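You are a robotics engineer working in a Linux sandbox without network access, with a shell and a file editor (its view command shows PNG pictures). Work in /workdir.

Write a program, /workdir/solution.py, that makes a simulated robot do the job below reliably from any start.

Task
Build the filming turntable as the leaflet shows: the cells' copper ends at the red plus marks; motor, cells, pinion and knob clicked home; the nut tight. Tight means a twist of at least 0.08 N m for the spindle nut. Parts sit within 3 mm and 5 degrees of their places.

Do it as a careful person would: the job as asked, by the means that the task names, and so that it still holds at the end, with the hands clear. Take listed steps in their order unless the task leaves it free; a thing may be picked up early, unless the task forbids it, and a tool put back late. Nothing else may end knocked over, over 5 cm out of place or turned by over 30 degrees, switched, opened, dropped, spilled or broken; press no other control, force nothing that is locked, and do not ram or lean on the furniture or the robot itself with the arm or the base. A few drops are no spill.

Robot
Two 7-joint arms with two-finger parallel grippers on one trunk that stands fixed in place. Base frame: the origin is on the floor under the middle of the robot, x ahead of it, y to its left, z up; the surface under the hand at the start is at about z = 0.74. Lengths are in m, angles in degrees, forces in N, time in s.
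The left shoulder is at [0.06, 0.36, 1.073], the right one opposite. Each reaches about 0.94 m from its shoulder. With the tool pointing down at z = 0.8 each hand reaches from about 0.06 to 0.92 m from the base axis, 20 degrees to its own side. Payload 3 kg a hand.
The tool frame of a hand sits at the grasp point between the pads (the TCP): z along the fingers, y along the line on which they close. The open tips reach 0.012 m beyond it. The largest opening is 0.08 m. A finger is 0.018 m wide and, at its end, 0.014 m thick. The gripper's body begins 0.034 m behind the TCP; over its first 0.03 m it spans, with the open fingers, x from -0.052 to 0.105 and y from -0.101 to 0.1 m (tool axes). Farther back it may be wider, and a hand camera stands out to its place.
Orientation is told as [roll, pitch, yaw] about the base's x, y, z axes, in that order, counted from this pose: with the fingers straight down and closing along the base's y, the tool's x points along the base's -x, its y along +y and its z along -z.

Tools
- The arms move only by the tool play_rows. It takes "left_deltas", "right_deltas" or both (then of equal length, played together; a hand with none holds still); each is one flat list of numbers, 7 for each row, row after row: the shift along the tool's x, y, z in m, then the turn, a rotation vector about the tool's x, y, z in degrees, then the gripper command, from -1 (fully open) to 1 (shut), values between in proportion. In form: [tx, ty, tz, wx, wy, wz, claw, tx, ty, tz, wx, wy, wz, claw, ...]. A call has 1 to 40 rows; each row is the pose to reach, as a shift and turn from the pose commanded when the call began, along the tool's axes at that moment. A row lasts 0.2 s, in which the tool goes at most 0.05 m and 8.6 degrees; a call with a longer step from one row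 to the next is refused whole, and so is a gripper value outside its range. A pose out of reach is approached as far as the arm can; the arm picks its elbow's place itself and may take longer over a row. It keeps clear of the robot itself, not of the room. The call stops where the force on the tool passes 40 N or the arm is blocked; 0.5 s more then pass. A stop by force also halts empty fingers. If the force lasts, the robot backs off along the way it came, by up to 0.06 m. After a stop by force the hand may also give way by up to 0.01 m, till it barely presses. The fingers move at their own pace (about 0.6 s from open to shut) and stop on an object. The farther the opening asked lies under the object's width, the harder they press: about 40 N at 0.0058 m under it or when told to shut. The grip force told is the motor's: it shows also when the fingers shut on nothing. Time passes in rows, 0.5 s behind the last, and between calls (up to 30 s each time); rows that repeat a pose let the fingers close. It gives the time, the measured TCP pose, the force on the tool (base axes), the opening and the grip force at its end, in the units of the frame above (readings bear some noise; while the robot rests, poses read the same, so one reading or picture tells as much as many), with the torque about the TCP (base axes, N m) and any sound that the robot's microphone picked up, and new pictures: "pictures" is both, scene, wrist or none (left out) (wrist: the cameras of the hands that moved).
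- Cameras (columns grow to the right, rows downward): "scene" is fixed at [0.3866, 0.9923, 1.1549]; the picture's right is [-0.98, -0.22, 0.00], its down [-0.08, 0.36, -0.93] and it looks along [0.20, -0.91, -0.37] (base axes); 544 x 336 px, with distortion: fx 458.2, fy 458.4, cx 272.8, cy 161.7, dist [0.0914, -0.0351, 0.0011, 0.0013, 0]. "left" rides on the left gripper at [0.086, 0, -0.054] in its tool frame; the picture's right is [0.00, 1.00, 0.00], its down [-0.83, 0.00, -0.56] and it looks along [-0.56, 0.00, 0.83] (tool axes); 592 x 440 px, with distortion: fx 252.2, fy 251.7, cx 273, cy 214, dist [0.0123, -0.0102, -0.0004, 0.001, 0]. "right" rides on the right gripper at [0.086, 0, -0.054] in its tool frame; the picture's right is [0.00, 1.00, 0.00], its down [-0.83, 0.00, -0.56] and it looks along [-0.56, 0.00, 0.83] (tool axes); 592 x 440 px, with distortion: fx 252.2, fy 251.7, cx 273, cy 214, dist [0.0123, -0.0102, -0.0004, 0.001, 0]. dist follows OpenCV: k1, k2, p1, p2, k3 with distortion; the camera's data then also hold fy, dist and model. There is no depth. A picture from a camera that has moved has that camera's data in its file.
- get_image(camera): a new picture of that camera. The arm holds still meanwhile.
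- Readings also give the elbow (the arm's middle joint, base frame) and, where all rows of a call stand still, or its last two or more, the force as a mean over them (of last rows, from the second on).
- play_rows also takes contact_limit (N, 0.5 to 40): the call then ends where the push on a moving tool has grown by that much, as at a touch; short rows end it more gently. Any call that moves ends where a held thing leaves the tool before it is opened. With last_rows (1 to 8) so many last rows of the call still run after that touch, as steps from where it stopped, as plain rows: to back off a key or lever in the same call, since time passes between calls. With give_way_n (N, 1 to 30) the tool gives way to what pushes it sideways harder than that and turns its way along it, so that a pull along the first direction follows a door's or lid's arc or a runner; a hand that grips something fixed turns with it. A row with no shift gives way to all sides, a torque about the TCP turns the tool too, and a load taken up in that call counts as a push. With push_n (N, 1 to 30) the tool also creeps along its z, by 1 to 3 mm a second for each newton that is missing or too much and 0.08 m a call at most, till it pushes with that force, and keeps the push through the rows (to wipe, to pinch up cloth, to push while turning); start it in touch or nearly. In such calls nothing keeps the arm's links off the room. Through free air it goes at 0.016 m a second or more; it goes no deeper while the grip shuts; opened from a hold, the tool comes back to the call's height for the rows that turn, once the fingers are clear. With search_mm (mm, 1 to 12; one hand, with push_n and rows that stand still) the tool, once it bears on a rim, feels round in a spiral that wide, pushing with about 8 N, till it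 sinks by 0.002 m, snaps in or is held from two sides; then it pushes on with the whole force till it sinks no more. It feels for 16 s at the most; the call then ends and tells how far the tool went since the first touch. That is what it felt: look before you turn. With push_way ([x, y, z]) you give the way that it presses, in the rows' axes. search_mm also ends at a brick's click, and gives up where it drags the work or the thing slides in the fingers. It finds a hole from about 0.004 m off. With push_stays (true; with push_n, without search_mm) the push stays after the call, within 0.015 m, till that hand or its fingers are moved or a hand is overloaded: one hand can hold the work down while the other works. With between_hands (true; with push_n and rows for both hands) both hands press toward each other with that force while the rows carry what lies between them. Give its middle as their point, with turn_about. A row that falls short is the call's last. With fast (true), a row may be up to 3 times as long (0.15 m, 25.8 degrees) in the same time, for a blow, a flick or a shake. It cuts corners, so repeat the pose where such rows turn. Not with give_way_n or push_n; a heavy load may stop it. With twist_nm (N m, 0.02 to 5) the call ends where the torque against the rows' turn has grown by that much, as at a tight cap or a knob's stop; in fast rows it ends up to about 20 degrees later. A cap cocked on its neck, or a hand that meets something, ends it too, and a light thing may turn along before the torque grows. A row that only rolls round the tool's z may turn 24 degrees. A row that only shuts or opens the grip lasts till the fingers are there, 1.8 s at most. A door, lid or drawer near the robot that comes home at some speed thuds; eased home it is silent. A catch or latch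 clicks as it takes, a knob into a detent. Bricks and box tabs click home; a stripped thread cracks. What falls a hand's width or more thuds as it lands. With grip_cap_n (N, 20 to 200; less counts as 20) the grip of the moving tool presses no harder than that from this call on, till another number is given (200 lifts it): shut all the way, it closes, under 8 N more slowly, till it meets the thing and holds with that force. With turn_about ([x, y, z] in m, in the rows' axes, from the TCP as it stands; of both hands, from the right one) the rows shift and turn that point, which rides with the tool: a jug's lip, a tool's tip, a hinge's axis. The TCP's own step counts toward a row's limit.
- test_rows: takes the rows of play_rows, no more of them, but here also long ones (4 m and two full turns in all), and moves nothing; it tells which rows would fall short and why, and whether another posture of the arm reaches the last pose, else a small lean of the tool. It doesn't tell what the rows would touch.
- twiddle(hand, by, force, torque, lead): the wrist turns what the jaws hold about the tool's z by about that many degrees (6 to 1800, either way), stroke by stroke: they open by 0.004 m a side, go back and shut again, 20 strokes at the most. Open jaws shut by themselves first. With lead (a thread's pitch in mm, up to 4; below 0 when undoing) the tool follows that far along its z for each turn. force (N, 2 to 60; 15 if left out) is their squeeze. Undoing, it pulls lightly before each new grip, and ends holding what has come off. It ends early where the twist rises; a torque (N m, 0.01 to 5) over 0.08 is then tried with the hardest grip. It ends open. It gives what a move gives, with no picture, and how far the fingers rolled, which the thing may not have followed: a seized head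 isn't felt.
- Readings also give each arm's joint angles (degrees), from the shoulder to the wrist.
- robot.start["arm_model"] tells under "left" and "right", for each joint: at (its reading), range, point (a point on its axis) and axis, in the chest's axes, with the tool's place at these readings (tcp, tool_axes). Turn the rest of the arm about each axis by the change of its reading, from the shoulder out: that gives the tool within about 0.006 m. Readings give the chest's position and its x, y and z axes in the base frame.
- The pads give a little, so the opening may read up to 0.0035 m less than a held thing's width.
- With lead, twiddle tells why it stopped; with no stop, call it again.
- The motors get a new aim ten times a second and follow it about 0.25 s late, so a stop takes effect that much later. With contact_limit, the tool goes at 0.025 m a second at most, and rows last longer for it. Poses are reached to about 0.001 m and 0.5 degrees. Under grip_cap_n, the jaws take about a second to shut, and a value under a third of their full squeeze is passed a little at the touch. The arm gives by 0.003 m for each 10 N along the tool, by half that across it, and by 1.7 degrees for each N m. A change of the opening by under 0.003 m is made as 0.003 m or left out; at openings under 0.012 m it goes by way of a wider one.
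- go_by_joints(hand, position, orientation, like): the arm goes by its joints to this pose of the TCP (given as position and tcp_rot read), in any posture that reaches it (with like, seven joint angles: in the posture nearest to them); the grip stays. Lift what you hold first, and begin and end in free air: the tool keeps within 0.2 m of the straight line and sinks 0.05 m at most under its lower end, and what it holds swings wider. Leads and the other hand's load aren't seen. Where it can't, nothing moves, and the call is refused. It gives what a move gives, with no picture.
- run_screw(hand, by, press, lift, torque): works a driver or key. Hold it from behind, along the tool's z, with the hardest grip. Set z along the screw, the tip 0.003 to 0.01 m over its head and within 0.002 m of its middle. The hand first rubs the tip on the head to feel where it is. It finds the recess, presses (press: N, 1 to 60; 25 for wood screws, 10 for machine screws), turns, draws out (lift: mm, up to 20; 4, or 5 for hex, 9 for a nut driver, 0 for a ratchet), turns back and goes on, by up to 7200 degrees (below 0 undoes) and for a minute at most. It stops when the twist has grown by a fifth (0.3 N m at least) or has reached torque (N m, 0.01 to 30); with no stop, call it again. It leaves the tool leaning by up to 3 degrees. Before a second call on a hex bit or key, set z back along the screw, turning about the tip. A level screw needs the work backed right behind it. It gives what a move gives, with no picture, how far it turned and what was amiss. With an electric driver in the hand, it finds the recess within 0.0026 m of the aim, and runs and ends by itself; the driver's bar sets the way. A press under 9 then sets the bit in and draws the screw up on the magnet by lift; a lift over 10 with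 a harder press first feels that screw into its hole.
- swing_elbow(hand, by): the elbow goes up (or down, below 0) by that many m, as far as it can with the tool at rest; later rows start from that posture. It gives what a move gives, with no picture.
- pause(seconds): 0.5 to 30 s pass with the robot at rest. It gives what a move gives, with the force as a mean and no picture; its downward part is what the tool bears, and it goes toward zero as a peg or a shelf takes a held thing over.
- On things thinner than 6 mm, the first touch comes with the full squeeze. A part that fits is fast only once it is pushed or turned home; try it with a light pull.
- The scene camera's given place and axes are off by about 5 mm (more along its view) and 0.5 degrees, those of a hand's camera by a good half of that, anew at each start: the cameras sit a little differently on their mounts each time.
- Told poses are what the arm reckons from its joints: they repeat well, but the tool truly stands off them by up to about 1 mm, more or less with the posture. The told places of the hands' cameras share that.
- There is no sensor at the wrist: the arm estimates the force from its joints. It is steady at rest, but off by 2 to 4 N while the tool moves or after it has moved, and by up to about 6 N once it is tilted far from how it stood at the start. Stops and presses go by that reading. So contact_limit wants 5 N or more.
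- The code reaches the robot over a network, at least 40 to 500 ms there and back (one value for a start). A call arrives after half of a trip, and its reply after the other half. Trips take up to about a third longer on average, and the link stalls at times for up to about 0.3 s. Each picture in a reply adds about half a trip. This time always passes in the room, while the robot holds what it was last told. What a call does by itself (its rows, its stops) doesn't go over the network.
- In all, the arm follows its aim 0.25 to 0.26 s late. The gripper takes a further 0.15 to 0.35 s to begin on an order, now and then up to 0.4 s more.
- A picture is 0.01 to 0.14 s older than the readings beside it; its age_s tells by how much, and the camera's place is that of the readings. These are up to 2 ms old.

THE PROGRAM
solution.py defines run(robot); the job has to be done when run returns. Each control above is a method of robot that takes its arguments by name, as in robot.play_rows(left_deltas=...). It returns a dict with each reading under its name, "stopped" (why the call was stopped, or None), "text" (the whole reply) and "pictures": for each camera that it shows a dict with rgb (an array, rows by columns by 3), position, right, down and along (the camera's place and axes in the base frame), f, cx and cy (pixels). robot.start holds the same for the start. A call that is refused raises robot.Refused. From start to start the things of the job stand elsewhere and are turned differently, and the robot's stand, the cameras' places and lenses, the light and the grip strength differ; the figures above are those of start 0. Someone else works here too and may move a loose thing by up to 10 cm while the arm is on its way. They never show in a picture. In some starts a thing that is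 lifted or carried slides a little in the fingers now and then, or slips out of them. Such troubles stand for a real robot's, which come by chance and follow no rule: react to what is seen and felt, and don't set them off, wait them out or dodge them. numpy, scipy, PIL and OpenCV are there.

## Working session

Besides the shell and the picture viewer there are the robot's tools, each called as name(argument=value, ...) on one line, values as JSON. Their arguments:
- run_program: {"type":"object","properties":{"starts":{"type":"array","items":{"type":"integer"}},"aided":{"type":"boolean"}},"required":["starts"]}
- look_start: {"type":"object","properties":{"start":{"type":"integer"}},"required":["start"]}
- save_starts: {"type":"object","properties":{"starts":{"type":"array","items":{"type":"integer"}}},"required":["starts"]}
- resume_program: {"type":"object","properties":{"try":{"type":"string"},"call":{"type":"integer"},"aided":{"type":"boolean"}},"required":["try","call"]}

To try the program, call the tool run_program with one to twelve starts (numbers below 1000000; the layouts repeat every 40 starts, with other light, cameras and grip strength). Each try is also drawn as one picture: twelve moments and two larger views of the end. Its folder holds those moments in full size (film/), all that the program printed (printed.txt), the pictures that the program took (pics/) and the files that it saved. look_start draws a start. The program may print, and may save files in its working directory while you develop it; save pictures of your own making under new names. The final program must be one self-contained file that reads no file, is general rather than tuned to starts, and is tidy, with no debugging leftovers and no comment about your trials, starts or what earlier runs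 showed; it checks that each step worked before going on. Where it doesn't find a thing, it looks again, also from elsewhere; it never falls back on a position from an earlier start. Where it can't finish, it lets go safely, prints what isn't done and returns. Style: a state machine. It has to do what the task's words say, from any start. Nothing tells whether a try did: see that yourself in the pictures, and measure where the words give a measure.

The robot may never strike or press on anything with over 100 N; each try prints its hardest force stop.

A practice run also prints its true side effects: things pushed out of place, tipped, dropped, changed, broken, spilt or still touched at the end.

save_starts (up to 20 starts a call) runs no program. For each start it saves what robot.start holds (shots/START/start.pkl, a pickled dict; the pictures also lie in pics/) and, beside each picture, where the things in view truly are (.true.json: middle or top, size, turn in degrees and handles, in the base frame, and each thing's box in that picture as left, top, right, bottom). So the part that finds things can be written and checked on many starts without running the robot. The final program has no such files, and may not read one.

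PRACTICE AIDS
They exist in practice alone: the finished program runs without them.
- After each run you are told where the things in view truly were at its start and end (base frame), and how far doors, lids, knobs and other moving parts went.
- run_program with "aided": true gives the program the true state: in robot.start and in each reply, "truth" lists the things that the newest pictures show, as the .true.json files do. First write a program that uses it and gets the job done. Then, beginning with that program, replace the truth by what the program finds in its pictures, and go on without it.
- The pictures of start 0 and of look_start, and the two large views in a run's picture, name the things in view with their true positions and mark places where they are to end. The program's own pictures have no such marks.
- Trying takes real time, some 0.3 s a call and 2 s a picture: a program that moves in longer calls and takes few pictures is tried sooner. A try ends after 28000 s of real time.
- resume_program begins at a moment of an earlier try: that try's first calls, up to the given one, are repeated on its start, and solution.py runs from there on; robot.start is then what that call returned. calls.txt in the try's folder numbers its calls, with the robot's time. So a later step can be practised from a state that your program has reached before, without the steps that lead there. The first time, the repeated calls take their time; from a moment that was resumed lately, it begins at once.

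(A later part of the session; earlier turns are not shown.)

```bash
cd /workdir && cat src/10_geometry.py src/20_kit.py
```

```text
"""Builds the filming turntable from the kit, in the order of its leaflet.

The hand cameras find the housing, the board and the parts by fitting solid models to the
pictures. A state machine then takes each part through: look, pick, carry, seat, check.
Lengths are in millimetres and angles in degrees; frames are 4 x 4 matrices.
"""
import copy
import itertools
from dataclasses import dataclass
from enum import Enum, auto
from functools import cached_property, lru_cache

import cv2
import numpy as np
from scipy.spatial.transform import Rotation

X, Y, Z = np.eye(3)
TABLE_Z = 740.0
BOARD_Z = TABLE_Z + 8.0


# ---------------------------------------------------------------------------------------------
# Frames
# ---------------------------------------------------------------------------------------------

def unit(v):
    return v / np.maximum(np.linalg.norm(v, axis=-1, keepdims=True), 1e-12)


def turn(vector):
    """Rotation matrix of a rotation vector in degrees."""
    return cv2.Rodrigues(np.radians(np.asarray(vector, float)))[0]


def turn_vector(rotation):
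    return Rotation.from_matrix(rotation).as_rotvec(degrees=True)


def angle_between(a, b):
    return np.degrees(np.arccos(np.clip(unit(a) @ unit(b), -1, 1)))


def swing(a, b):
    """The shortest rotation that takes direction a to direction b."""
    axis = np.cross(a, b)
    if np.linalg.norm(axis) < 1e-9:
        axis = np.cross(a, X if abs(unit(a)[0]) < 0.9 else Y)
    return turn(unit(axis) * angle_between(a, b))


def frame(place=(0, 0, 0), rotation=None):
    result = np.eye(4)
    result[:3, 3] = place
    if rotation is not None:
        result[:3, :3] = rotation
    return result


def level_frame(x, y, z, yaw=0.0):
    return frame((x, y, z), turn(Z * yaw))


def axis_frame(place, axis):
    """A frame for a round thing: its z is the given axis, and its y is level."""
    return frame(place, turn(Z * heading(axis)) @ turn(Y * angle_between(axis, Z)))


def inverse(pose):
    return frame(-pose[:3, :3].T @ pose[:3, 3], pose[:3, :3].T)


def carry(pose, points):
    return np.asarray(points, float) @ pose[:3, :3].T + pose[:3, 3]


def shifted(pose, shift):
    return frame(pose[:3, 3] + shift, pose[:3, :3])


def nudged(pose, change):
    """The pose shifted along its own axes by change[:3] and turned about them by change[3:]."""
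    return pose @ frame(change[:3], turn(change[3:6]))


def lattice(step, *halves):
    """Points a step apart that fill a box of these half widths."""
    lines = [step * np.arange(-round(half / step), round(half / step) + 1) for half in halves]
    return np.array(list(itertools.product(*lines)), float)


def heading(vector):
    return np.degrees(np.arctan2(vector[..., 1], vector[..., 0]))


def wrap(angle, middle=0.0):
    return (angle - middle + 180) % 360 - 180 + middle


def ramp(value, low, high):
    """0 at low, 1 at high, and linear in between."""
    return np.clip((value - low) / (high - low), 0, 1)


# ---------------------------------------------------------------------------------------------
# Solids, and what a camera sees of them
# ---------------------------------------------------------------------------------------------

SKIN = 0.15
CORNERS = np.array(list(itertools.product((-1, 1), repeat=3)))


def midpoints(half, spacing):
    count = max(1, int(round(2 * half / spacing)))
    return (np.arange(count) + 0.5) * 2 * half / count - half, 2 * half / count


def slab(origin, rays, half):
    rays = np.where(np.abs(rays) < 1e-9, 1e-9, rays)
    a, b = (-half - origin) / rays, (half - origin) / rays
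    return np.minimum(a, b), np.maximum(a, b)


class Round:
    """A cylinder or tube along z, with the paint of its side and of its ends."""

    def __init__(self, radius, low, high, side='grey', ends=None, bore=0.0, at=(0, 0), bevel=0.0,
                 toothed=False):
        self.pose = frame((*at, (low + high) / 2))
        self.radius, self.bore, self.bevel, self.sharpness = radius, bore, bevel, 0.3 if toothed else 1.0
        self.half = np.array([radius, radius, (high - low) / 2])
        self.paint, self.ends = side, ends or side

    @staticmethod
    def ring(radius, spacing):
        count = max(10, int(2 * np.pi * radius / spacing))
        angle = 2 * np.pi * (np.arange(count) + 0.5) / count
        return np.column_stack([np.cos(angle), np.sin(angle), 0 * angle]), 2 * np.pi * radius / count

    def creases(self, spacing):
        """Points on the sharp edges, and the piece of edge that each stands for."""
        for radius, weight in ((0 if self.bevel else self.radius, self.sharpness), (self.bore, 1.0)):
            out, step = self.ring(radius, spacing)
            for sign in (-1, 1) if radius else ():
                yield out * radius + Z * sign * self.half, np.cross(Z, out) * step * weight

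    def outline(self, eye, spacing):
        """The same for the lines along which the side and the rounded rims turn away from the eye."""
        for end in (-Z, Z) if self.bevel else ():
            out, step = self.ring(self.radius, spacing)
            core = out * (self.radius - self.bevel) + end * (self.half[2] - self.bevel)
            outward, endward = np.sum((eye - core) * out, axis=1)[:, None], ((eye - core) @ end)[:, None]
            normal = unit(np.abs(endward) * out * (outward * endward < 0) + np.abs(outward) * end)
            yield core + (self.bevel - SKIN / 2) * normal, np.cross(Z, out) * step
        far = np.hypot(eye[0], eye[1])
        if far > self.radius and self.half[2] > 0.5:
            heights, step = midpoints(self.half[2] - self.bevel, spacing)
            for sign in (-1, 1):
                angle = np.arctan2(eye[1], eye[0]) + sign * np.arccos(self.radius / far)
                foot = self.radius * np.array([np.cos(angle), np.sin(angle), 0])
                yield foot + heights[:, None] * Z, np.tile(Z * step, (len(heights), 1))

    def faces(self, spacing):
        """Points on the surface, the area vector of each, and their paint."""
        heights, rise = midpoints(self.half[2], spacing)
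        for radius, sign, paint in ((self.radius, 1, self.paint), (self.bore, -1, 'black')):
            out, step = self.ring(radius, spacing)
            for z in heights if radius else ():
                yield out * radius + Z * z, sign * out * step * rise, paint
        radii, width = midpoints((self.radius - self.bore) / 2, spacing)
        for radius in radii + (self.radius + self.bore) / 2:
            out, step = self.ring(radius, spacing)
            for sign in (-1, 1):
                yield out * radius + Z * sign * self.half, 0 * out + Z * sign * step * width, self.ends

    def hit(self, origin, rays):
        """How far each ray goes till it meets the solid."""
        a = np.maximum(rays[:, 0] ** 2 + rays[:, 1] ** 2, 1e-12)
        b, c = rays[:, :2] @ origin[:2], origin[:2] @ origin[:2]

        def crossing(radius):
            root = b * b - a * (c - radius * radius)
            width = np.sqrt(np.maximum(root, 0))
            return np.where(root > 0, (-b - width) / a, np.inf), (-b + width) / a

        skin = SKIN + 0.45 * self.bevel
        near, far = slab(origin[2], rays[:, 2], max(self.half[2] - skin, 0.01))
        enter, leave = crossing(self.radius - skin)
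        near, far = np.maximum(near, enter), np.minimum(far, leave)
        if self.bore:
            enter, leave = crossing(self.bore + SKIN)
            near = np.where((near > enter) & (near < leave), leave, near)
        return np.where((near < far) & (near > 0), near, np.inf)


class Block:
    """A box, given by its extent along x, y and z in a frame."""

    def __init__(self, xs, ys, zs, paint='grey', within=None):
        extent = np.array([xs, ys, zs], float)
        self.pose = (np.eye(4) if within is None else within) @ frame(extent.mean(axis=1))
        self.half, self.paint = np.abs(extent[:, 1] - extent[:, 0]) / 2, paint

    def creases(self, spacing):
        for k, axis in enumerate((X, Y, Z)):
            places, step = midpoints(self.half[k], spacing)
            for corner in CORNERS[CORNERS[:, k] > 0] * self.half * (1 - axis):
                yield corner + places[:, None] * axis, np.tile(axis * step, (len(places), 1))

    def outline(self, eye, spacing):
        return ()

    def faces(self, spacing):
        for k, axis in enumerate((X, Y, Z)):
            us, du = midpoints(self.half[k - 1], spacing)
            vs, dv = midpoints(self.half[k - 2], spacing)
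            grid = np.zeros((len(us) * len(vs), 3))
            grid[:, k - 1], grid[:, k - 2] = np.repeat(us, len(vs)), np.tile(vs, len(us))
            for sign in (-1, 1):
                yield grid + sign * self.half * axis, 0 * grid + sign * axis * du * dv, self.paint

    def hit(self, origin, rays):
        near, far = slab(origin, rays, np.maximum(self.half - SKIN, 0.01))
        near, far = np.maximum.reduce(near.T.copy()), np.minimum.reduce(far.T.copy())
        return np.where((near < far) & (near > 0), near, np.inf)


class Shape:
    """A rigid thing made of cylinders and boxes; spacing and patch set how finely it is sampled."""

    def __init__(self, solids, spacing=1.5, patch=2.5):
        self.solids, self.spacing, self.patch = solids, spacing, patch
        self.inward = [inverse(solid.pose) for solid in solids]

    def at(self, pose):
        """Its solids, moved to a pose."""
        solids = [copy.copy(solid) for solid in self.solids]
        for solid in solids:
            solid.pose = pose @ solid.pose
        return solids

    @staticmethod
    def gather(items):
        moved = [(carry(s.pose, p), v @ s.pose[:3, :3].T) for s, (p, v) in items]
        return tuple(np.concatenate([m[k] for m in moved] + [np.empty((0, 3))]) for k in (0, 1))

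    @cached_property
    def creases(self):
        return self.gather((s, c) for s in self.solids for c in s.creases(self.spacing))

    @cached_property
    def faces(self):
        faces = [(s, f) for s in self.solids for f in s.faces(self.patch) if f[2] != 'mirror']
        paints = np.concatenate([[list(PAINTS).index(f[2])] * len(f[0]) for _, f in faces])
        return *self.gather((s, f[:2]) for s, f in faces), paints

    @cached_property
    def cloud(self):
        return np.vstack([self.creases[0], self.faces[0]])

    @cached_property
    def radius(self):
        return np.linalg.norm(self.cloud, axis=1).max()

    def depth(self, eye, rays):
        """How far each ray from the eye goes till it meets the shape."""
        first = np.full(len(rays), np.inf)
        for solid, inward in zip(self.solids, self.inward):
            middle = solid.pose[:3, 3] - eye
            near = np.flatnonzero((rays @ middle) ** 2 > middle @ middle - solid.half @ solid.half)
            if len(near):
                met = solid.hit(carry(inward, eye), rays[near] @ inward[:3, :3].T)
                first[near] = np.minimum(first[near], met)
        return first

    def hides(self, eye, points):
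        """Which of the points the shape covers, as seen from the eye."""
        reach = np.linalg.norm(points - eye, axis=1)
        return self.depth(eye, (points - eye) / reach[:, None]) < reach - 0.1

    def edges(self, eye):
        """The edges that the eye sees: points, and the piece of edge at each."""
        outline = self.gather((solid, line) for solid, inward in zip(self.solids, self.inward)
                              for line in solid.outline(carry(inward, eye), self.spacing))
        points, pieces = (np.vstack(pair) for pair in zip(self.creases, outline))
        seen = ~self.hides(eye, points)
        return points[seen], pieces[seen]

    def surface(self, eye):
        """The surface that the eye sees: points, the area that each shows, and their paint."""
        spots, areas, paints = self.faces
        shown = np.sum(areas * unit(eye - spots), axis=1)
        seen = np.flatnonzero(shown > 0)
        seen = seen[~self.hides(eye, spots[seen])]
        return spots[seen], shown[seen], paints[seen]


# ---------------------------------------------------------------------------------------------
# The kit and the hand
# ---------------------------------------------------------------------------------------------

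def cradle(x, y, floor):
    """Two U-shaped saddles for a cell that lies along y."""
    for dy in (-18, 18):
        ys = (y + dy - 3, y + dy + 3)
        yield Block((x - 7.6, x + 7.6), ys, (floor, floor + 4))
        for sign in (-1, 1):
            yield Block((x + sign * 7.6, x + sign * 10.6), ys, (floor, floor + 11))


def fork(within, floor, top):
    """Two slotted plates for a roller whose axle lies along y."""
    for sign in (-1, 1):
        ys = (sign * 5.9, sign * 8.9)
        yield Block((-2.5, 2.5), ys, (floor, top - 7), within=within)
        for side in (-1, 1):
            yield Block((side * 2.5, side * 6.6), ys, (floor, top), within=within)


FORKS = [level_frame(0, 0, 0, yaw) @ frame((0, 70, 0)) for yaw in (-120, 120, 0)]
PLUS_MARKS = [(45, -19), (-45, -19)]
POST = (19.3, -39.5)

HOUSING = Shape(
    [Round(90, 2, 34, bore=86), Round(86, 2, 6),
     Round(8, 6, 24), Round(4, 24, 65),
     Round(16.8, 6, 12, bore=14.4, at=(0, -52)),
     Round(5, 6, 24, at=POST), Round(2, 24, 37, at=POST),
     Block((-126, -88), (-21, 21), (0, 21.6)), Round(3, 22, 30, at=(-108, 0))]
    + [s for x in (45, -45) for s in cradle(x, 18, 6)]
    + [Block((x - 5, x + 5), ys, (6, 23)) for x in (45, -45) for ys in ((-10.5, -7), (43, 46.5))]
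    + [s for place in FORKS for s in fork(place, 6, 35)]
    + [Block((x - a, x + a), (y - b, y + b), (6, 6.3), 'red')
       for x, y in PLUS_MARKS for a, b in ((4, 0.8), (0.8, 4))],
    spacing=2.5, patch=6)

RIM = Shape(HOUSING.solids[:2], spacing=4, patch=15)

SLAB = Shape([Block((-165, 165), (-400, 400), (TABLE_Z - BOARD_Z, 0), 'board')])
HOLDERS = Shape(
    [s for x in (-60, -110) for s in cradle(x, 165, 0)]
    + [s for x in (-5, 45, 95) for s in fork(frame((x, 165, 0)), 0, 19)]
    + [Block((-35, 65), (y - 3, y + 3), (0, 7)) for y in (245, 345)]
    + [Round(12, 0, 7, at=(-25, -225)), Round(3.5, 7, 11, at=(-25, -225)),
       Round(6, 0, 7, at=(-100, -215)), Round(1.5, 7, 11, at=(-100, -215)),
       Round(5, 0, 7, at=(-35, -150)), Round(1.5, 7, 11, at=(-35, -150))],
    spacing=2, patch=4)
LEAFLET = Shape([Block((-3, 3), (-235, 235), (0, 330), within=frame((165, 0, -8), turn(Y * 36)))])
SURROUNDS = Shape([Block((-400, 400), (sign * 620, sign * 900), (0, 500)) for sign in (-1, 1)])

MOTOR = Shape([Round(13.7, -13, -5, 'steel'), Round(13.7, -5, 1.5, 'navy'), Round(13.7, 1.5, 3.8, 'steel'),
               Round(4.5, 3.8, 5, 'brass'), Round(2, 5, 13, 'steel')])
CELL = Shape([Round(7.1, -24, 11, 'green'), Round(7.1, 11, 24, 'copper', 'green')])
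PINION = Shape([Round(9, -4.5, 4.5, 'brass', bore=2.05, toothed=True)], patch=2)
SMALL_GEAR = Shape([Round(14.3, -6, 0, 'red', bore=2.2, toothed=True), Round(6.3, 0, 6, 'red', bore=2.2)])
LARGE_GEAR = Shape([Round(30.2, -7, -1, 'blue', bore=4.15, toothed=True), Round(12, -1, 7, 'blue', bore=4.15)],
                   spacing=2, patch=4)
ROLLER = Shape([Round(8, -5, 5, 'orange', bevel=1.2), Round(2, -11, -5, 'steel'), Round(2, 5, 11, 'steel')],
               spacing=1.2, patch=2)
KNOB = Shape([Round(11, -8, 2.5, 'black'), Round(11, 2.5, 7.8, 'black', bevel=1), Round(8, 7.5, 8.3, 'mirror')])
PLATTER = Shape([Round(92, -8, -4, 'black', bore=4.15), Round(85.6, -4, -3.9, 'mirror', bore=83.8),
                 Round(17, -4, 8, 'black', 'steel', bore=4.15)], spacing=4, patch=10)
NUT = Shape([Round(13, -6.5, 6.5, 'steel', bore=4.05)])
PLINTH = Shape([Round(28, -15, 16)], spacing=2.5, patch=5)


@dataclass(frozen=True, eq=False)
class Kind:
    """A kind of part. Heights along its axis count from its middle, rises from its seat."""
    name: str
    shape: Shape
    paint: str                  # the paint that it is spotted by
    seats: list                 # its places, in the housing's frame
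    width: float                # across where it is gripped
    entry: float                # the rise at which it can first touch
    mouth: float                # below this rise it has found its way in
    levels: tuple = (0,)        # heights at which it may be gripped, the best first
    makeshift: tuple = ()       # further heights, and skews of the hand, for shifting it out of a tight spot
    floor: float = -99          # the fingertips stay above this height
    slant: float = 35           # how far the hand may lean while seating it
    clicks: bool = False
    lies: bool = False          # its axis is level, at rest and in its seat
    reversible: bool = False    # its two ends are alike
    blinds: bool = False        # it fills the camera's view when held
    lead: float = 0             # the pitch of its thread


LEAFLET_ORDER = [
    Kind('motor', MOTOR, 'steel', [frame((0, -52, 19))], width=27.4, entry=7, mouth=5,
         floor=-4.5, clicks=True),
    Kind('cell', CELL, 'green', [axis_frame((x, 18, 17), -Y) for x, _ in PLUS_MARKS], width=14.2,
         entry=13, mouth=7, levels=(0, -3, 3, -6, 6), makeshift=((11, 0), (15, 0), (19, 0), (0, 90)),
         clicks=True, lies=True),
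    Kind('pinion', PINION, 'brass', [frame((0, -52, 28.5))], width=17.4, entry=8, mouth=4,
         floor=-4.5, clicks=True, reversible=True),
    Kind('small gear', SMALL_GEAR, 'red', [frame((*POST, 30))], width=12.6, entry=14, mouth=9,
         levels=(3.2,), floor=0.8),
    Kind('large gear', LARGE_GEAR, 'blue', [frame((0, 0, 31))], width=23.4, entry=42, mouth=36,
         levels=(3.5,), floor=0),
    Kind('roller', ROLLER, 'orange', [place @ axis_frame((0, 0, 30), Y) for place in FORKS], width=15.8,
         entry=13, mouth=4, makeshift=((0, 15), (0, 30), (0, 45), (0, 60), (0, 75), (0, 90)),
         lies=True, reversible=True),
    Kind('knob', KNOB, 'black', [frame((-108, 0, 30))], width=22, entry=9, mouth=5, levels=(2,),
         clicks=True),
    Kind('platter', PLATTER, 'black', [frame((0, 0, 46))], width=34, entry=28, mouth=23,
         levels=(3,), floor=-2.5, blinds=True),
    Kind('nut', NUT, 'steel', [frame((0, 0, 60.5))], width=26, entry=12, mouth=9.3, levels=(1,),
         floor=-4.5, slant=3, reversible=True, lead=1.25),
    Kind('plinth', PLINTH, 'grey', [frame((0, 0, 58))], width=56, entry=26, mouth=15, levels=(9,),
         reversible=True),
]
LOOK_ALIKES = [kind for kind in LEAFLET_ORDER if kind.shape in (MOTOR, KNOB, NUT)]

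FINGER_TIP, PAD_GIVE = 12.0, 1.0
HAND_BODY = Shape([Block((-20, 20), (-101, 101), (-60, -34)), Block((-30, 30), (-103, 103), (-110, -60)),
                   Block((-53, -30), (-18, 18), (-85, -45)), Block((73, 111), (-16, 16), (-84, -46)),
                   Round(55, -250, -110)], spacing=5, patch=5)
FINGER = Shape([Block((-9, 9), (0, 14.5), (-7, FINGER_TIP)), Block((-9.5, 9.5), (8, 20), (-15, -7)),
                Block((-10.5, 10.5), (10, 26.5), (-34, -15))], spacing=3, patch=3.5)


def fingers(opening):
    return [solid for yaw in (0, 180) for solid in FINGER.at(level_frame(0, 0, 0, yaw) @ frame(Y * opening / 2))]


@lru_cache(maxsize=None)
def hand_cloud(narrow, wide):
    """Points, in the tool's frame, on all that the hand sweeps between two openings."""
    def underside(shape):
        return np.vstack([shape.creases[0], shape.faces[0][shape.faces[1][:, 2] > 0]])

    tips = underside(Shape(fingers(wide), FINGER.spacing, FINGER.patch))
    pads = underside(Shape(fingers(narrow + 6), FINGER.spacing, FINGER.patch))
    swept = np.vstack([tips, pads[np.abs(pads[:, 1]) < wide / 2 + 10]])
    return np.vstack([underside(HAND_BODY) + Z * 2, swept[np.abs(swept[:, 1]) > narrow / 2 + 2.9]])
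```

```bash
cd /workdir && cat src/40_arm.py
```

```text
# ---------------------------------------------------------------------------------------------
# The arms
# ---------------------------------------------------------------------------------------------

FINGERS_DOWN = np.diag([-1.0, 1.0, -1.0])
FULL_OPENING = 80.0
CAMERA_PLACE = np.array([86.0, 0, -54])
CAMERA_ALONG = np.array([-0.5625, 0, 0.8268])


def hand_rotation(yaw, pitch=0.0):
    """Fingers down; the camera looks toward the yaw, and a positive pitch raises it."""
    return turn(Z * yaw) @ turn(Y * pitch) @ FINGERS_DOWN


def looking_pose(target, distance, rotation):
    return frame(target - rotation @ (CAMERA_ALONG * distance + CAMERA_PLACE), rotation)


class Arm:
    """One arm with its hand and camera. It keeps track of the pose that was last commanded."""

    def __init__(self, robot, side):
        self.robot, self.side = robot, side
        self.sign = 1 if side == 'left' else -1
        model = robot.start['arm_model'][side]
        self.shoulder = 1000 * (np.array(robot.start['chest position']) + model['point'][0])
        self.lens = Lens()
        self.read(robot.start)
        self.aim, self.aim_readings = self.tool, 1
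        self.asked_opening = min(self.opening, FULL_OPENING)
        self.parked, self.clicked, self.failures = False, False, []

    def read(self, reply):
        angles = reply[self.side + '_tcp_rot']
        rotation = Rotation.from_euler('xyz', angles, degrees=True).as_matrix() @ FINGERS_DOWN
        self.tool = frame(1000 * np.array(reply[self.side + '_position']), rotation)
        self.opening = 1000 * reply[self.side + '_gripper_width']
        self.force = np.array(reply.get(self.side + '_mean force') or reply[self.side + '_ft_force'])
        self.text, self.stopped = reply['text'], reply['stopped']

    def call(self, name, **arguments):
        reply = getattr(self.robot, name)(**arguments)
        self.read(reply)
        self.parked = False
        self.clicked |= 'heard' in self.text and ('snap' in self.text or 'click' in self.text)
        return reply

    def forget_aim(self):
        self.aim, self.aim_readings = self.tool, 0

    def twist(self, poses):
        """The wrist's turn from the middle of its travel, and the yaw of that middle."""
        x, z = poses[..., :3, 0], poses[..., :3, 2]
        level = x + (z - Z) * x[..., 2:] / (1 - z[..., 2:])
        middle = heading(poses[..., :3, 3] - self.shoulder) - 45 * self.sign
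        return wrap(heading(-level) - middle), middle

    def effort(self, poses):
        """A cost for each pose: it grows toward the arm's limits, and near poses that went wrong."""
        span = poses[:, :3, 3] - 207 * poses[:, :3, 2] - self.shoulder
        along = np.sum(span * poses[:, :3, 2], axis=1)
        stretch = np.hypot(np.sqrt(np.sum(span * span, axis=1) - along ** 2) - 88, along)
        strain = np.max([(stretch - 560) / 148, (420 - stretch) / 130,
                         (np.abs(self.twist(poses)[0]) - 70) / 80], axis=0).clip(0)
        costs = np.where(strain < 1, 4 * strain ** 3, np.inf)
        for failed in self.failures:
            apart = np.linalg.norm((poses - failed)[:, :3] * (1, 1, 1, 0.01), axis=(1, 2))
            costs += 4 * ramp(apart, 0.9, 0.2)
        return costs

    def path(self, poses, step, turn_step=8.0):
        """Poses, a row apart, from the aim through the given ones. Each of these lasts two rows."""
        def split(pose):
            return np.r_[pose[:3, 3], turn_vector(swing(-Z, pose[:3, 2])), sum(self.twist(pose))]

        last = split(self.aim)
        for pose in poses:
            change = split(pose) - last
            count = max(np.linalg.norm(change[:3]) / step, (np.linalg.norm(change[3:6]) + abs(change[6])) / turn_step)
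            for share in np.linspace(0, 1, int(np.ceil(count)) + 1)[1:]:
                state = last + share * change
                yield frame(state[:3], turn(state[3:6]) @ hand_rotation(state[6]))
            last = last + change
            yield pose

    def play(self, poses, **options):
        """One call of rows. False if it was stopped or fell short."""
        back, rows = inverse(self.aim), []
        for pose in poses:
            relative = back @ pose
            rows += [*relative[:3, 3] / 1000, *turn_vector(relative[:3, :3]),
                     1 - 2 * self.asked_opening / FULL_OPENING]
        self.call('play_rows', **{self.side + '_deltas': [float(v) for v in rows]}, **options)
        if self.stopped or 'out of reach' in self.text or 'push_n' in options:
            self.forget_aim()
            return not self.stopped and 'out of reach' not in self.text
        self.aim = poses[-1]
        return True

    def move(self, *poses, opening=None, step=40.0, **options):
        """Goes through the poses in straight lines. False if it didn't get there."""
        if opening is not None:
            self.asked_opening = float(np.clip(opening, 0, FULL_OPENING))
        rows = list(self.path(poses, step))
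        size = 20 if abs(self.twist(poses[-1])[0] - self.twist(self.aim)[0]) > 100 else 40
        for first in range(0, len(rows), size):
            if not self.play(rows[first:first + size], **options):
                return False
        self.aim_readings += 1
        error = self.tool[:3, 3] - self.aim[:3, 3]
        if np.linalg.norm(error) > 2:
            self.aim_readings = 1
        share = 1 / min(self.aim_readings, 8)
        off = turn(share * turn_vector(self.tool[:3, :3] @ self.aim[:3, :3].T))
        self.aim = frame(self.aim[:3, 3] + share * error, off @ self.aim[:3, :3])
        return True

    def travel(self, pose, terrain, load=np.empty((0, 3)), opening=None):
        """Goes up as far as the hand and its load need to clear everything, across, and down."""
        cloud = np.vstack([hand_cloud(0, FULL_OPENING)[::2], load])
        lift = np.clip(20 - terrain.gaps(np.array([self.aim, *self.path([pose], 12)]), cloud)[:, -1].min(), 0, 200)
        corners = [shifted(self.aim, Z * lift), shifted(pose, Z * lift)] if lift else []
        return self.move(*corners, pose, opening=opening)

    def set_opening(self, opening):
        self.asked_opening = float(np.clip(opening, 0, FULL_OPENING))
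        self.play([self.aim] * 4)

    def rise_to(self, height, step=20.0):
        if height > self.aim[2, 3]:
            self.move(shifted(self.aim, Z * (height - self.aim[2, 3])), step=step)

    def press(self, force, wiggle=0, held=None, **options):
        """Pushes straight down, and turns to and fro about the held part's axis if asked to."""
        poses = [self.aim] * 8
        if wiggle:
            poses += [self.aim @ held @ level_frame(0, 0, 0, wiggle * share) @ inverse(held)
                      for share in np.sin(np.linspace(0, 2 * np.pi, 17))]
        self.play(poses, push_n=force, push_way=[float(v) for v in -self.aim[2, :3]], **options)

    def twiddle(self, by, lead, torque):
        self.call('twiddle', hand=self.side, by=float(by), lead=lead, torque=torque)
        self.asked_opening = 0 if self.opening < NUT.solids[0].radius * 2 + 2 else self.opening
        self.forget_aim()

    def park(self):
        if not self.parked:
            self.rise_to(900, step=40)
            self.parked = self.move(frame((480, 370 * self.sign, 1120), hand_rotation(0)))

    def look(self):
        picture = self.robot.get_image(camera=self.side)['pictures'][self.side]
        return View(picture, self.lens, self.tool, self.opening)
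```

```bash
cd /workdir && cat src/45_scene.py src/50_plan.py
```

```text
# ---------------------------------------------------------------------------------------------
# What is known of the bench
# ---------------------------------------------------------------------------------------------

@dataclass(eq=False)
class Part:
    kind: Kind
    pose: np.ndarray
    troubles: int = 0
    shifts: int = 0             # how often it has been set down elsewhere
    fast: bool = False          # it was heard to click, or felt to be tight


class Scene:
    """The board, the housing with what has been built into it, and the loose parts."""

    def __init__(self, board, housing):
        self.board, self.housing = board, housing
        self.loose, self.built = [], []
        self.assembly = HOUSING
        self.vain = {kind: [] for kind in LEAFLET_ORDER}        # places that proved not to hold it

    def free_seats(self, kind):
        return [seat for seat in kind.seats if not any(seat is taken for _, taken in self.built)]

    def build(self, part, seat):
        self.loose.remove(part)
        self.built.append((part.kind, seat))
        self.assembly = Shape(self.assembly.solids + part.kind.shape.at(seat), HOUSING.spacing, HOUSING.patch)

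    def rename(self, part, kind):
        """The part has proved to be of this kind, so the one that was taken for that is of the other."""
        for other in self.loose:
            if other.kind is kind:
                other.kind = part.kind
        part.kind = kind

    def refresh_around(self, part, views):
        for other in self.loose:
            if other is not part and np.linalg.norm((other.pose - part.pose)[:3, 3]) < 70:
                seen = spot_part(other.kind, views, other.pose[:3, 3])
                if seen.quality > 0.2 and np.linalg.norm((seen.pose - part.pose)[:3, 3]) > 12:
                    other.pose = seen.pose

    def follow_housing(self, views):
        """Takes over the housing's pose from close views. False if they don't show it near where it was."""
        known = level_frame(*self.housing[:2, 3], BOARD_Z, heading(self.housing[:3, 0]))
        for step in (1, 3):
            turns = [known @ level_frame(0, 0, 0, 1.2 * step * k) for k in range(-2, 3)]
            rough = match(self.assembly, views, turns, lattice(step, 5 * step, 5 * step, 0))[0].pose
            change = fit(self.assembly, views, lambda v, _: nudged(rough, v), (2, 2, 0.7, 0.2, 0.2, 1))
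            self.quality = rate(self.assembly, views, nudged(rough, change)).quality
            if self.quality > 0.22:
                self.housing = nudged(rough, change)
                return True
        return False

    def find_housing(self, views):
        """The same from far views, wherever it has gone."""
        if not self.follow_housing(best_views(views, self.housing[:3, 3], 3, 80)):
            housing = spot_housing(views)
            if housing is None:
                return False
            self.housing = housing
        return True

    def fixtures(self):
        return SLAB.at(self.board) + HOLDERS.at(self.board)

    def solids(self, without=None):
        parts = [part for part in self.loose if part is not without]
        return (self.fixtures() + self.assembly.at(self.housing)
                + [solid for part in parts for solid in part.kind.shape.at(part.pose)])

    def cover(self, centre, without=None):
        """What might hide a thing at this place."""
        return Shape([solid for solid in self.solids(without)
                      if np.linalg.norm(solid.pose[:3, 3] - centre) < np.linalg.norm(solid.half) + 60])

    def terrain(self, without=None):
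        return Terrain(self.solids(without) + LEAFLET.at(self.board) + SURROUNDS.at(self.board))

    def blobs(self, kind, views, count):
        """The places where the kind's paint stands out most, apart from things that are known."""
        family = NEUTRALS if kind.paint in NEUTRALS else (kind.paint,)
        known = Shape([solid for solid in self.fixtures() + self.assembly.at(self.housing) if solid.paint in family]
                      + [solid for part in self.loose for solid in part.kind.shape.at(part.pose)]
                      + LEAFLET.at(self.board))
        plan = from_above(views, lambda view: view.paint(kind.paint).clip(0) * view.beside(known, np.eye(4)),
                          BOARD_Z + 8)
        radius = kind.shape.solids[0].radius
        plan = disc_mean(plan, radius) - disc_mean(plan, 2 * radius + 6)
        on_board = carry(inverse(self.board), np.dstack([PLAN, plan]))
        plan *= (np.abs(on_board[..., 0] + 50) < 370) & (np.abs(on_board[..., 1]) < 560)
        for place in self.vain[kind]:
            plan *= np.where(np.linalg.norm(PLAN - place[:2], axis=2) < 15, 0.5, 1)
        least = max(0.06, 0.3 * plan.max())
        return [np.array([x, y, BOARD_Z + 6]) for x, y in peaks(plan, count, kind.shape.radius + radius, least)]

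    def take_stock(self, views):
        """Finds the loose parts anew: one kind after another, and the look-alikes together."""
        self.loose = []
        plain = sorted(set(LEAFLET_ORDER) - set(LOOK_ALIKES), key=lambda kind: -kind.shape.radius)
        for group in [[kind] for kind in plain] + [LOOK_ALIKES]:
            wanted = [kind for kind in group for _ in self.free_seats(kind)]
            places = self.blobs(wanted[0], views, len(wanted)) if wanted else []
            seen = [{kind: spot_part(kind, best_views(views, place, 2), place) for kind in set(wanted)}
                    for place in places]
            kinds = max(itertools.permutations(wanted, len(seen)),
                        key=lambda kinds: sum(sightings[kind].quality for sightings, kind in zip(seen, kinds)))
            self.loose += [Part(kind, sightings[kind].pose) for sightings, kind in zip(seen, kinds)]


class Terrain:
    """The height of all things as seen from above, widened by each of the margins."""

    CORNER, SIZE = PLAN[0, 0].astype(int), (PLAN[-1, -1] - PLAN[0, 0]).astype(int)
    MARGINS = (1, 2, 4, 8, 14)
    CROWDING = np.array([np.inf, 7.0, 2.0, 1.0, 0.3, 0.0])

    def __init__(self, solids):
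        heights = np.full(self.SIZE, TABLE_Z, np.float32)
        for solid in solids:
            middle, reach = solid.pose[:2, 3], (np.abs(solid.pose[:3, :3]) @ solid.half)[:2] + 1
            (x0, y0), (x1, y1) = self.cells(middle - reach), self.cells(middle + reach)
            ground = np.mgrid[x0:x1, y0:y1].reshape(2, -1).T + self.CORNER - middle
            eye, inward = np.array([*middle, 1e6]), inverse(solid.pose)
            rays = np.column_stack([ground / 1e6, np.full(len(ground), -1.0)]) @ inward[:3, :3].T
            tops = 1e6 - solid.hit(carry(inward, eye), rays).reshape(x1 - x0, y1 - y0)
            heights[x0:x1, y0:y1] = np.maximum(heights[x0:x1, y0:y1], tops)
        self.heights, widened = heights, []
        for more in np.diff(self.MARGINS, prepend=0):
            heights = cv2.dilate(heights, cv2.getStructuringElement(cv2.MORPH_ELLIPSE, (2 * more + 1,) * 2))
            widened.append(heights)
        self.widened = np.dstack(widened)

    def cells(self, points):
        return np.clip(points[..., :2] - self.CORNER + 0.5, 0, self.SIZE - 1).astype(int)

    def gaps(self, poses, cloud):
        """For each pose and margin, how far the cloud stays above everything."""
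        points = cloud @ poses[:, :3, :3].transpose(0, 2, 1) + poses[:, None, :3, 3]
        cells = self.cells(points)
        return (points[..., 2:] - self.widened[cells[..., 0], cells[..., 1]]).min(axis=1)

    def crowding(self, poses, cloud):
        """A cost for each pose: infinite where the cloud would touch, 0 where it has ample room."""
        return self.CROWDING[np.sum(self.gaps(poses, cloud) > 0.7, axis=1)]

    def free_spots(self, radius):
        """Places on the board that have nothing within the radius."""
        flat = np.uint8(np.abs(self.heights - BOARD_Z) < 0.5)
        room = cv2.distanceTransform(flat, cv2.DIST_L2, 5)[::20, ::20]
        return np.argwhere(room > radius) * 20 + self.CORNER


# ---------------------------------------------------------------------------------------------
# Planning
# ---------------------------------------------------------------------------------------------

PICK_GAP, RELEASE_GAP = 4.0, 2.5
SPINS = np.array([level_frame(0, 0, 0, yaw) for yaw in range(0, 360, 10)])


@dataclass
class Hold:
    """A way to hold a part: the tool's pose in the part's frame, and the width between the pads."""
    pose: np.ndarray
    width: float
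    cost: float = 0.0


@dataclass
class Goals:
    """Poses that would do for a part, what each costs, and the seat that each stands for."""
    poses: np.ndarray
    costs: np.ndarray
    seats: list
    gap: float = RELEASE_GAP
    slant: float = 52
    roll: float = 20


@dataclass
class Move:
    cost: float
    arm: Arm
    hold: Hold
    grasp: np.ndarray           # the tool's pose at the pick
    place: np.ndarray           # the part's pose at the end, in the housing's frame
    seat: np.ndarray            # None where the part is only set down


@lru_cache(maxsize=None)
def holds(kind, makeshift=False):
    """The holds square across a part, and on request those that only serve to shift it."""
    grips = [(level, 0, 0, 0.2 * rank) for rank, level in enumerate(kind.levels)]
    if makeshift:
        grips += [(sign * level, sign * skew, side, 1.5 + abs(side) / 4) for level, skew in kind.makeshift
                  for sign in (-1, 1) for side in ((0, -5, 5) if skew else (0,))]
    found = []
    for (level, skew, side, cost), pitch in itertools.product(grips, range(-180, 180, 5)):
        cos, sin = np.cos(np.radians(pitch)), abs(np.sin(np.radians(pitch)))
        if skew and (sin < 0.7 or pitch % 10):
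            continue
        deepest = (level - kind.floor - 9 * sin) / cos if cos > 0.6 else 7
        rotation = turn(X * skew) @ hand_rotation(0, pitch)
        width = round(np.ptp(kind.shape.cloud @ rotation[:, 1])) if skew else kind.width
        found += [Hold(frame(Z * level + rotation @ (side, 0, beyond - FINGER_TIP), rotation), width,
                       cost + 0.3 * (7 - beyond))
                  for beyond in sorted({min(option, deepest) for option in (7, 5.5, 4, 2)})
                  if beyond >= 3.5 * sin * sin]
    return found


def efforts(arm, hold, goals):
    """What each goal costs with this hold, apart from crowding."""
    tools = goals.poses @ hold.pose
    lean = angle_between(tools[:, :3, 2], -Z)
    roll = np.abs(90 - angle_between(tools[:, :3, 1], Z))
    fits = (lean <= goals.slant) & (roll <= goals.roll)
    costs = np.full(len(tools), np.inf)
    if fits.any():
        costs[fits] = (goals.costs + lean / 15 + roll / 8)[fits] + arm.effort(tools[fits])
    return costs


def best_goal(arm, hold, goals, terrain, bound=np.inf):
    """The cost and the index of the best goal for this hold, or (inf, None)."""
    costs, cloud = efforts(arm, hold, goals), hand_cloud(hold.width, hold.width + 2 * goals.gap)
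    best, order = (np.inf, None), np.argsort(costs)
    for first in range(0, len(order), 8):
        batch = order[first:first + 8]
        batch = batch[costs[batch] < min(bound, best[0])]
        if not len(batch):
            break
        totals = costs[batch] + terrain.crowding(goals.poses[batch] @ hold.pose, cloud)
        if totals.min() < best[0]:
            best = totals.min(), batch[totals.argmin()]
    return best


def pick_goals(pose):
    return Goals(pose @ SPINS, np.zeros(len(SPINS)), [None] * len(SPINS), gap=PICK_GAP)


def seat_goals(kind, scene):
    """The part in any of its free seats, best with the camera looking in over the housing."""
    flips = [np.eye(4)] + [frame(0, turn(Y * 180))] * (kind.lies and kind.reversible)
    seats, poses = zip(*((seat, scene.housing @ seat @ flip @ spin)
                         for seat in scene.free_seats(kind) for flip in flips for spin in SPINS))
    poses = np.array(poses)
    inward = (scene.housing - poses)[:, :3, 3] * (1, 1, 0)
    facing = np.sum(np.cross(poses[:, :3, 1], Z) * inward, axis=1)
    return Goals(poses, (1 - np.clip(facing / 50, -1, 1)) * 0.6, seats, slant=kind.slant, roll=6)


def resting_pose(kind, spot, yaw, tilt):
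    attitude = level_frame(0, 0, 0, yaw) @ frame(0, turn(Y * tilt))
    return shifted(attitude, (*spot, BOARD_Z - carry(attitude, kind.shape.cloud)[:, 2].min()))


def clears_board(kind, hold):
    tools = resting_pose(kind, (0, 0), 0, 90 * kind.lies) @ SPINS @ hold.pose
    cloud = hand_cloud(hold.width, hold.width + 2 * PICK_GAP)
    return (cloud @ tools[:, 2, :3].T + tools[:, 2, 3]).min(axis=0).max() > BOARD_Z + 0.8


def rest_goals(part, seats, terrain, arms):
    """The part set down on the board; the costs include those of taking it on to a seat."""
    kind, onward = part.kind, []
    for arm in arms:
        best = np.inf, None
        for hold in holds(kind):
            cost = hold.cost + best_goal(arm, hold, seats, terrain, best[0] - hold.cost)[0]
            if cost < best[0] and clears_board(kind, hold):
                best = cost, hold
        onward += [(arm, *best)] if best[1] else []

    def later(pose):
        return min((cost + best_goal(arm, hold, pick_goals(pose), terrain)[0] for arm, cost, hold in onward),
                   default=np.inf)

    spots = terrain.free_spots(kind.shape.radius + 12)
    farthest = np.max([np.linalg.norm(spots - arm.shoulder[:2], axis=1) for arm in arms], axis=0)
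    bother = 3 * ramp(farthest, 660, 860) + np.linalg.norm(spots - part.pose[:2, 3], axis=1) / 300
    chosen = []
    for k in np.argsort(bother):
        if len(chosen) < 12 and all(np.linalg.norm(spots[k] - spots[other]) > 45 for other in chosen):
            chosen.append(k)

    # A part that is let go at a slant falls level; one that should stand may be laid down as a last resort.
    tilts = {tilt: abs(abs(tilt) - 90) / 8 + 12 * (not kind.lies)
             for tilt in range(-180, 180, 10) if abs(abs(tilt) - 90) <= 30}
    tilts.update({} if kind.lies else {tilt: abs(tilt) / 8 for tilt in range(-40, 41, 10)})
    poses, costs = [], []
    for k in chosen:
        standing = 0 if kind.lies else later(resting_pose(kind, spots[k], 0, 0))
        for yaw in range(0, 360, 20):
            lying = {side: later(resting_pose(kind, spots[k], yaw, 90 * side)) if kind.lies else 0
                     for side in (-1, 1)}
            poses += [resting_pose(kind, spots[k], yaw, tilt) for tilt in tilts]
            costs += [bother[k] / 3 + cost + standing + lying[1 if tilt > 0 else -1] for tilt, cost in tilts.items()]
    return Goals(np.reshape(poses, (-1, 4, 4)), np.array(costs), [None] * len(poses))


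def plan_move(part, scene, arms, candidates, goals, terrain, bound=40):
    """The easiest way for one of the arms to take the part to one of the goals, or None."""
    picks, least_goal, best = pick_goals(part.pose), goals.costs.min(initial=np.inf), None
    options = [(hold.cost + 0.5 * arm.parked + efforts(arm, hold, picks).min(), arm, hold)
               for arm in arms for hold in candidates]
    for least, arm, hold in sorted(options, key=lambda option: option[0]):
        if least + least_goal >= bound:
            break
        cost = hold.cost + 0.5 * arm.parked
        pick_cost, pick = best_goal(arm, hold, picks, terrain, bound - cost - least_goal)
        if pick is not None:
            goal_cost, goal = best_goal(arm, hold, goals, terrain, bound - cost - pick_cost)
            if cost + pick_cost + goal_cost < bound:
                bound = cost + pick_cost + goal_cost
                best = Move(bound, arm, hold, picks.poses[pick] @ hold.pose,
                            inverse(scene.housing) @ goals.poses[goal], goals.seats[goal])
    return best


def plan_part(part, scene, arms, patience):
    """Takes the part to its seat, or first to a better place if that saves more than the patience."""
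    terrain, seats = scene.terrain(part), seat_goals(part.kind, scene)
    direct = plan_move(part, scene, arms, holds(part.kind), seats, terrain)
    if direct and direct.cost < 5 + patience:
        return direct
    rests = rest_goals(part, seats, terrain, arms)
    return plan_move(part, scene, arms, holds(part.kind, True), rests, terrain,
                     direct.cost - patience if direct else 40) or direct


def plan_set_down(part, held, move, scene, arms):
    """The move, changed so that it ends on the board; failing that, where it began."""
    terrain, hold = scene.terrain(part), Hold(inverse(held), move.hold.width)
    rests = rest_goals(part, seat_goals(part.kind, scene), terrain, arms)
    best = best_goal(move.arm, hold, rests, terrain)[1]
    place = move.grasp @ held if best is None else rests.poses[best]
    return Move(0, move.arm, hold, move.grasp, inverse(scene.housing) @ place, None)


def viewpoints(arm, target, distance, terrain, cover):
    """Two poses from which the arm's camera sees the target from different sides, and their cost."""
    outward = heading(target - arm.shoulder)
    options = list(itertools.product((0, 40, 90), (0, 15, 30), range(0, 360, 20)))
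    poses = np.array([looking_pose(target, distance + farther,
                                   turn(turn(Z * outward) @ Y * -lean) @ hand_rotation(outward + yaw))
                      for farther, lean, yaw in options])
    eyes = poses[:, :3, :3] @ CAMERA_PLACE + poses[:, :3, 3]
    around = target + lattice(8, 8, 8, 0) + Z * 4
    costs = arm.effort(poses) + np.array(options) @ (1 / 40, 1 / 15, 0)
    costs += np.where(terrain.gaps(poses, hand_cloud(FULL_OPENING, FULL_OPENING))[:, -1] > 15, 0, np.inf)
    costs += 4 * ramp(angle_between(eyes - target, Z), 45, 70)
    costs += [5 * cover.hides(eye, around).mean() if cost < np.inf else 0 for eye, cost in zip(eyes, costs)]
    sights = unit(eyes - target)
    turning = angle_between(poses[:, :3, 0], arm.aim[:3, 0]) / 150
    pairs = (costs + turning)[:, None] + costs + 6 * ramp(sights @ sights.T, 0.76, 0.95) - sights @ sights.T
    first, second = np.unravel_index(pairs.argmin(), pairs.shape)
    return pairs.min(), poses[first], poses[second]
```

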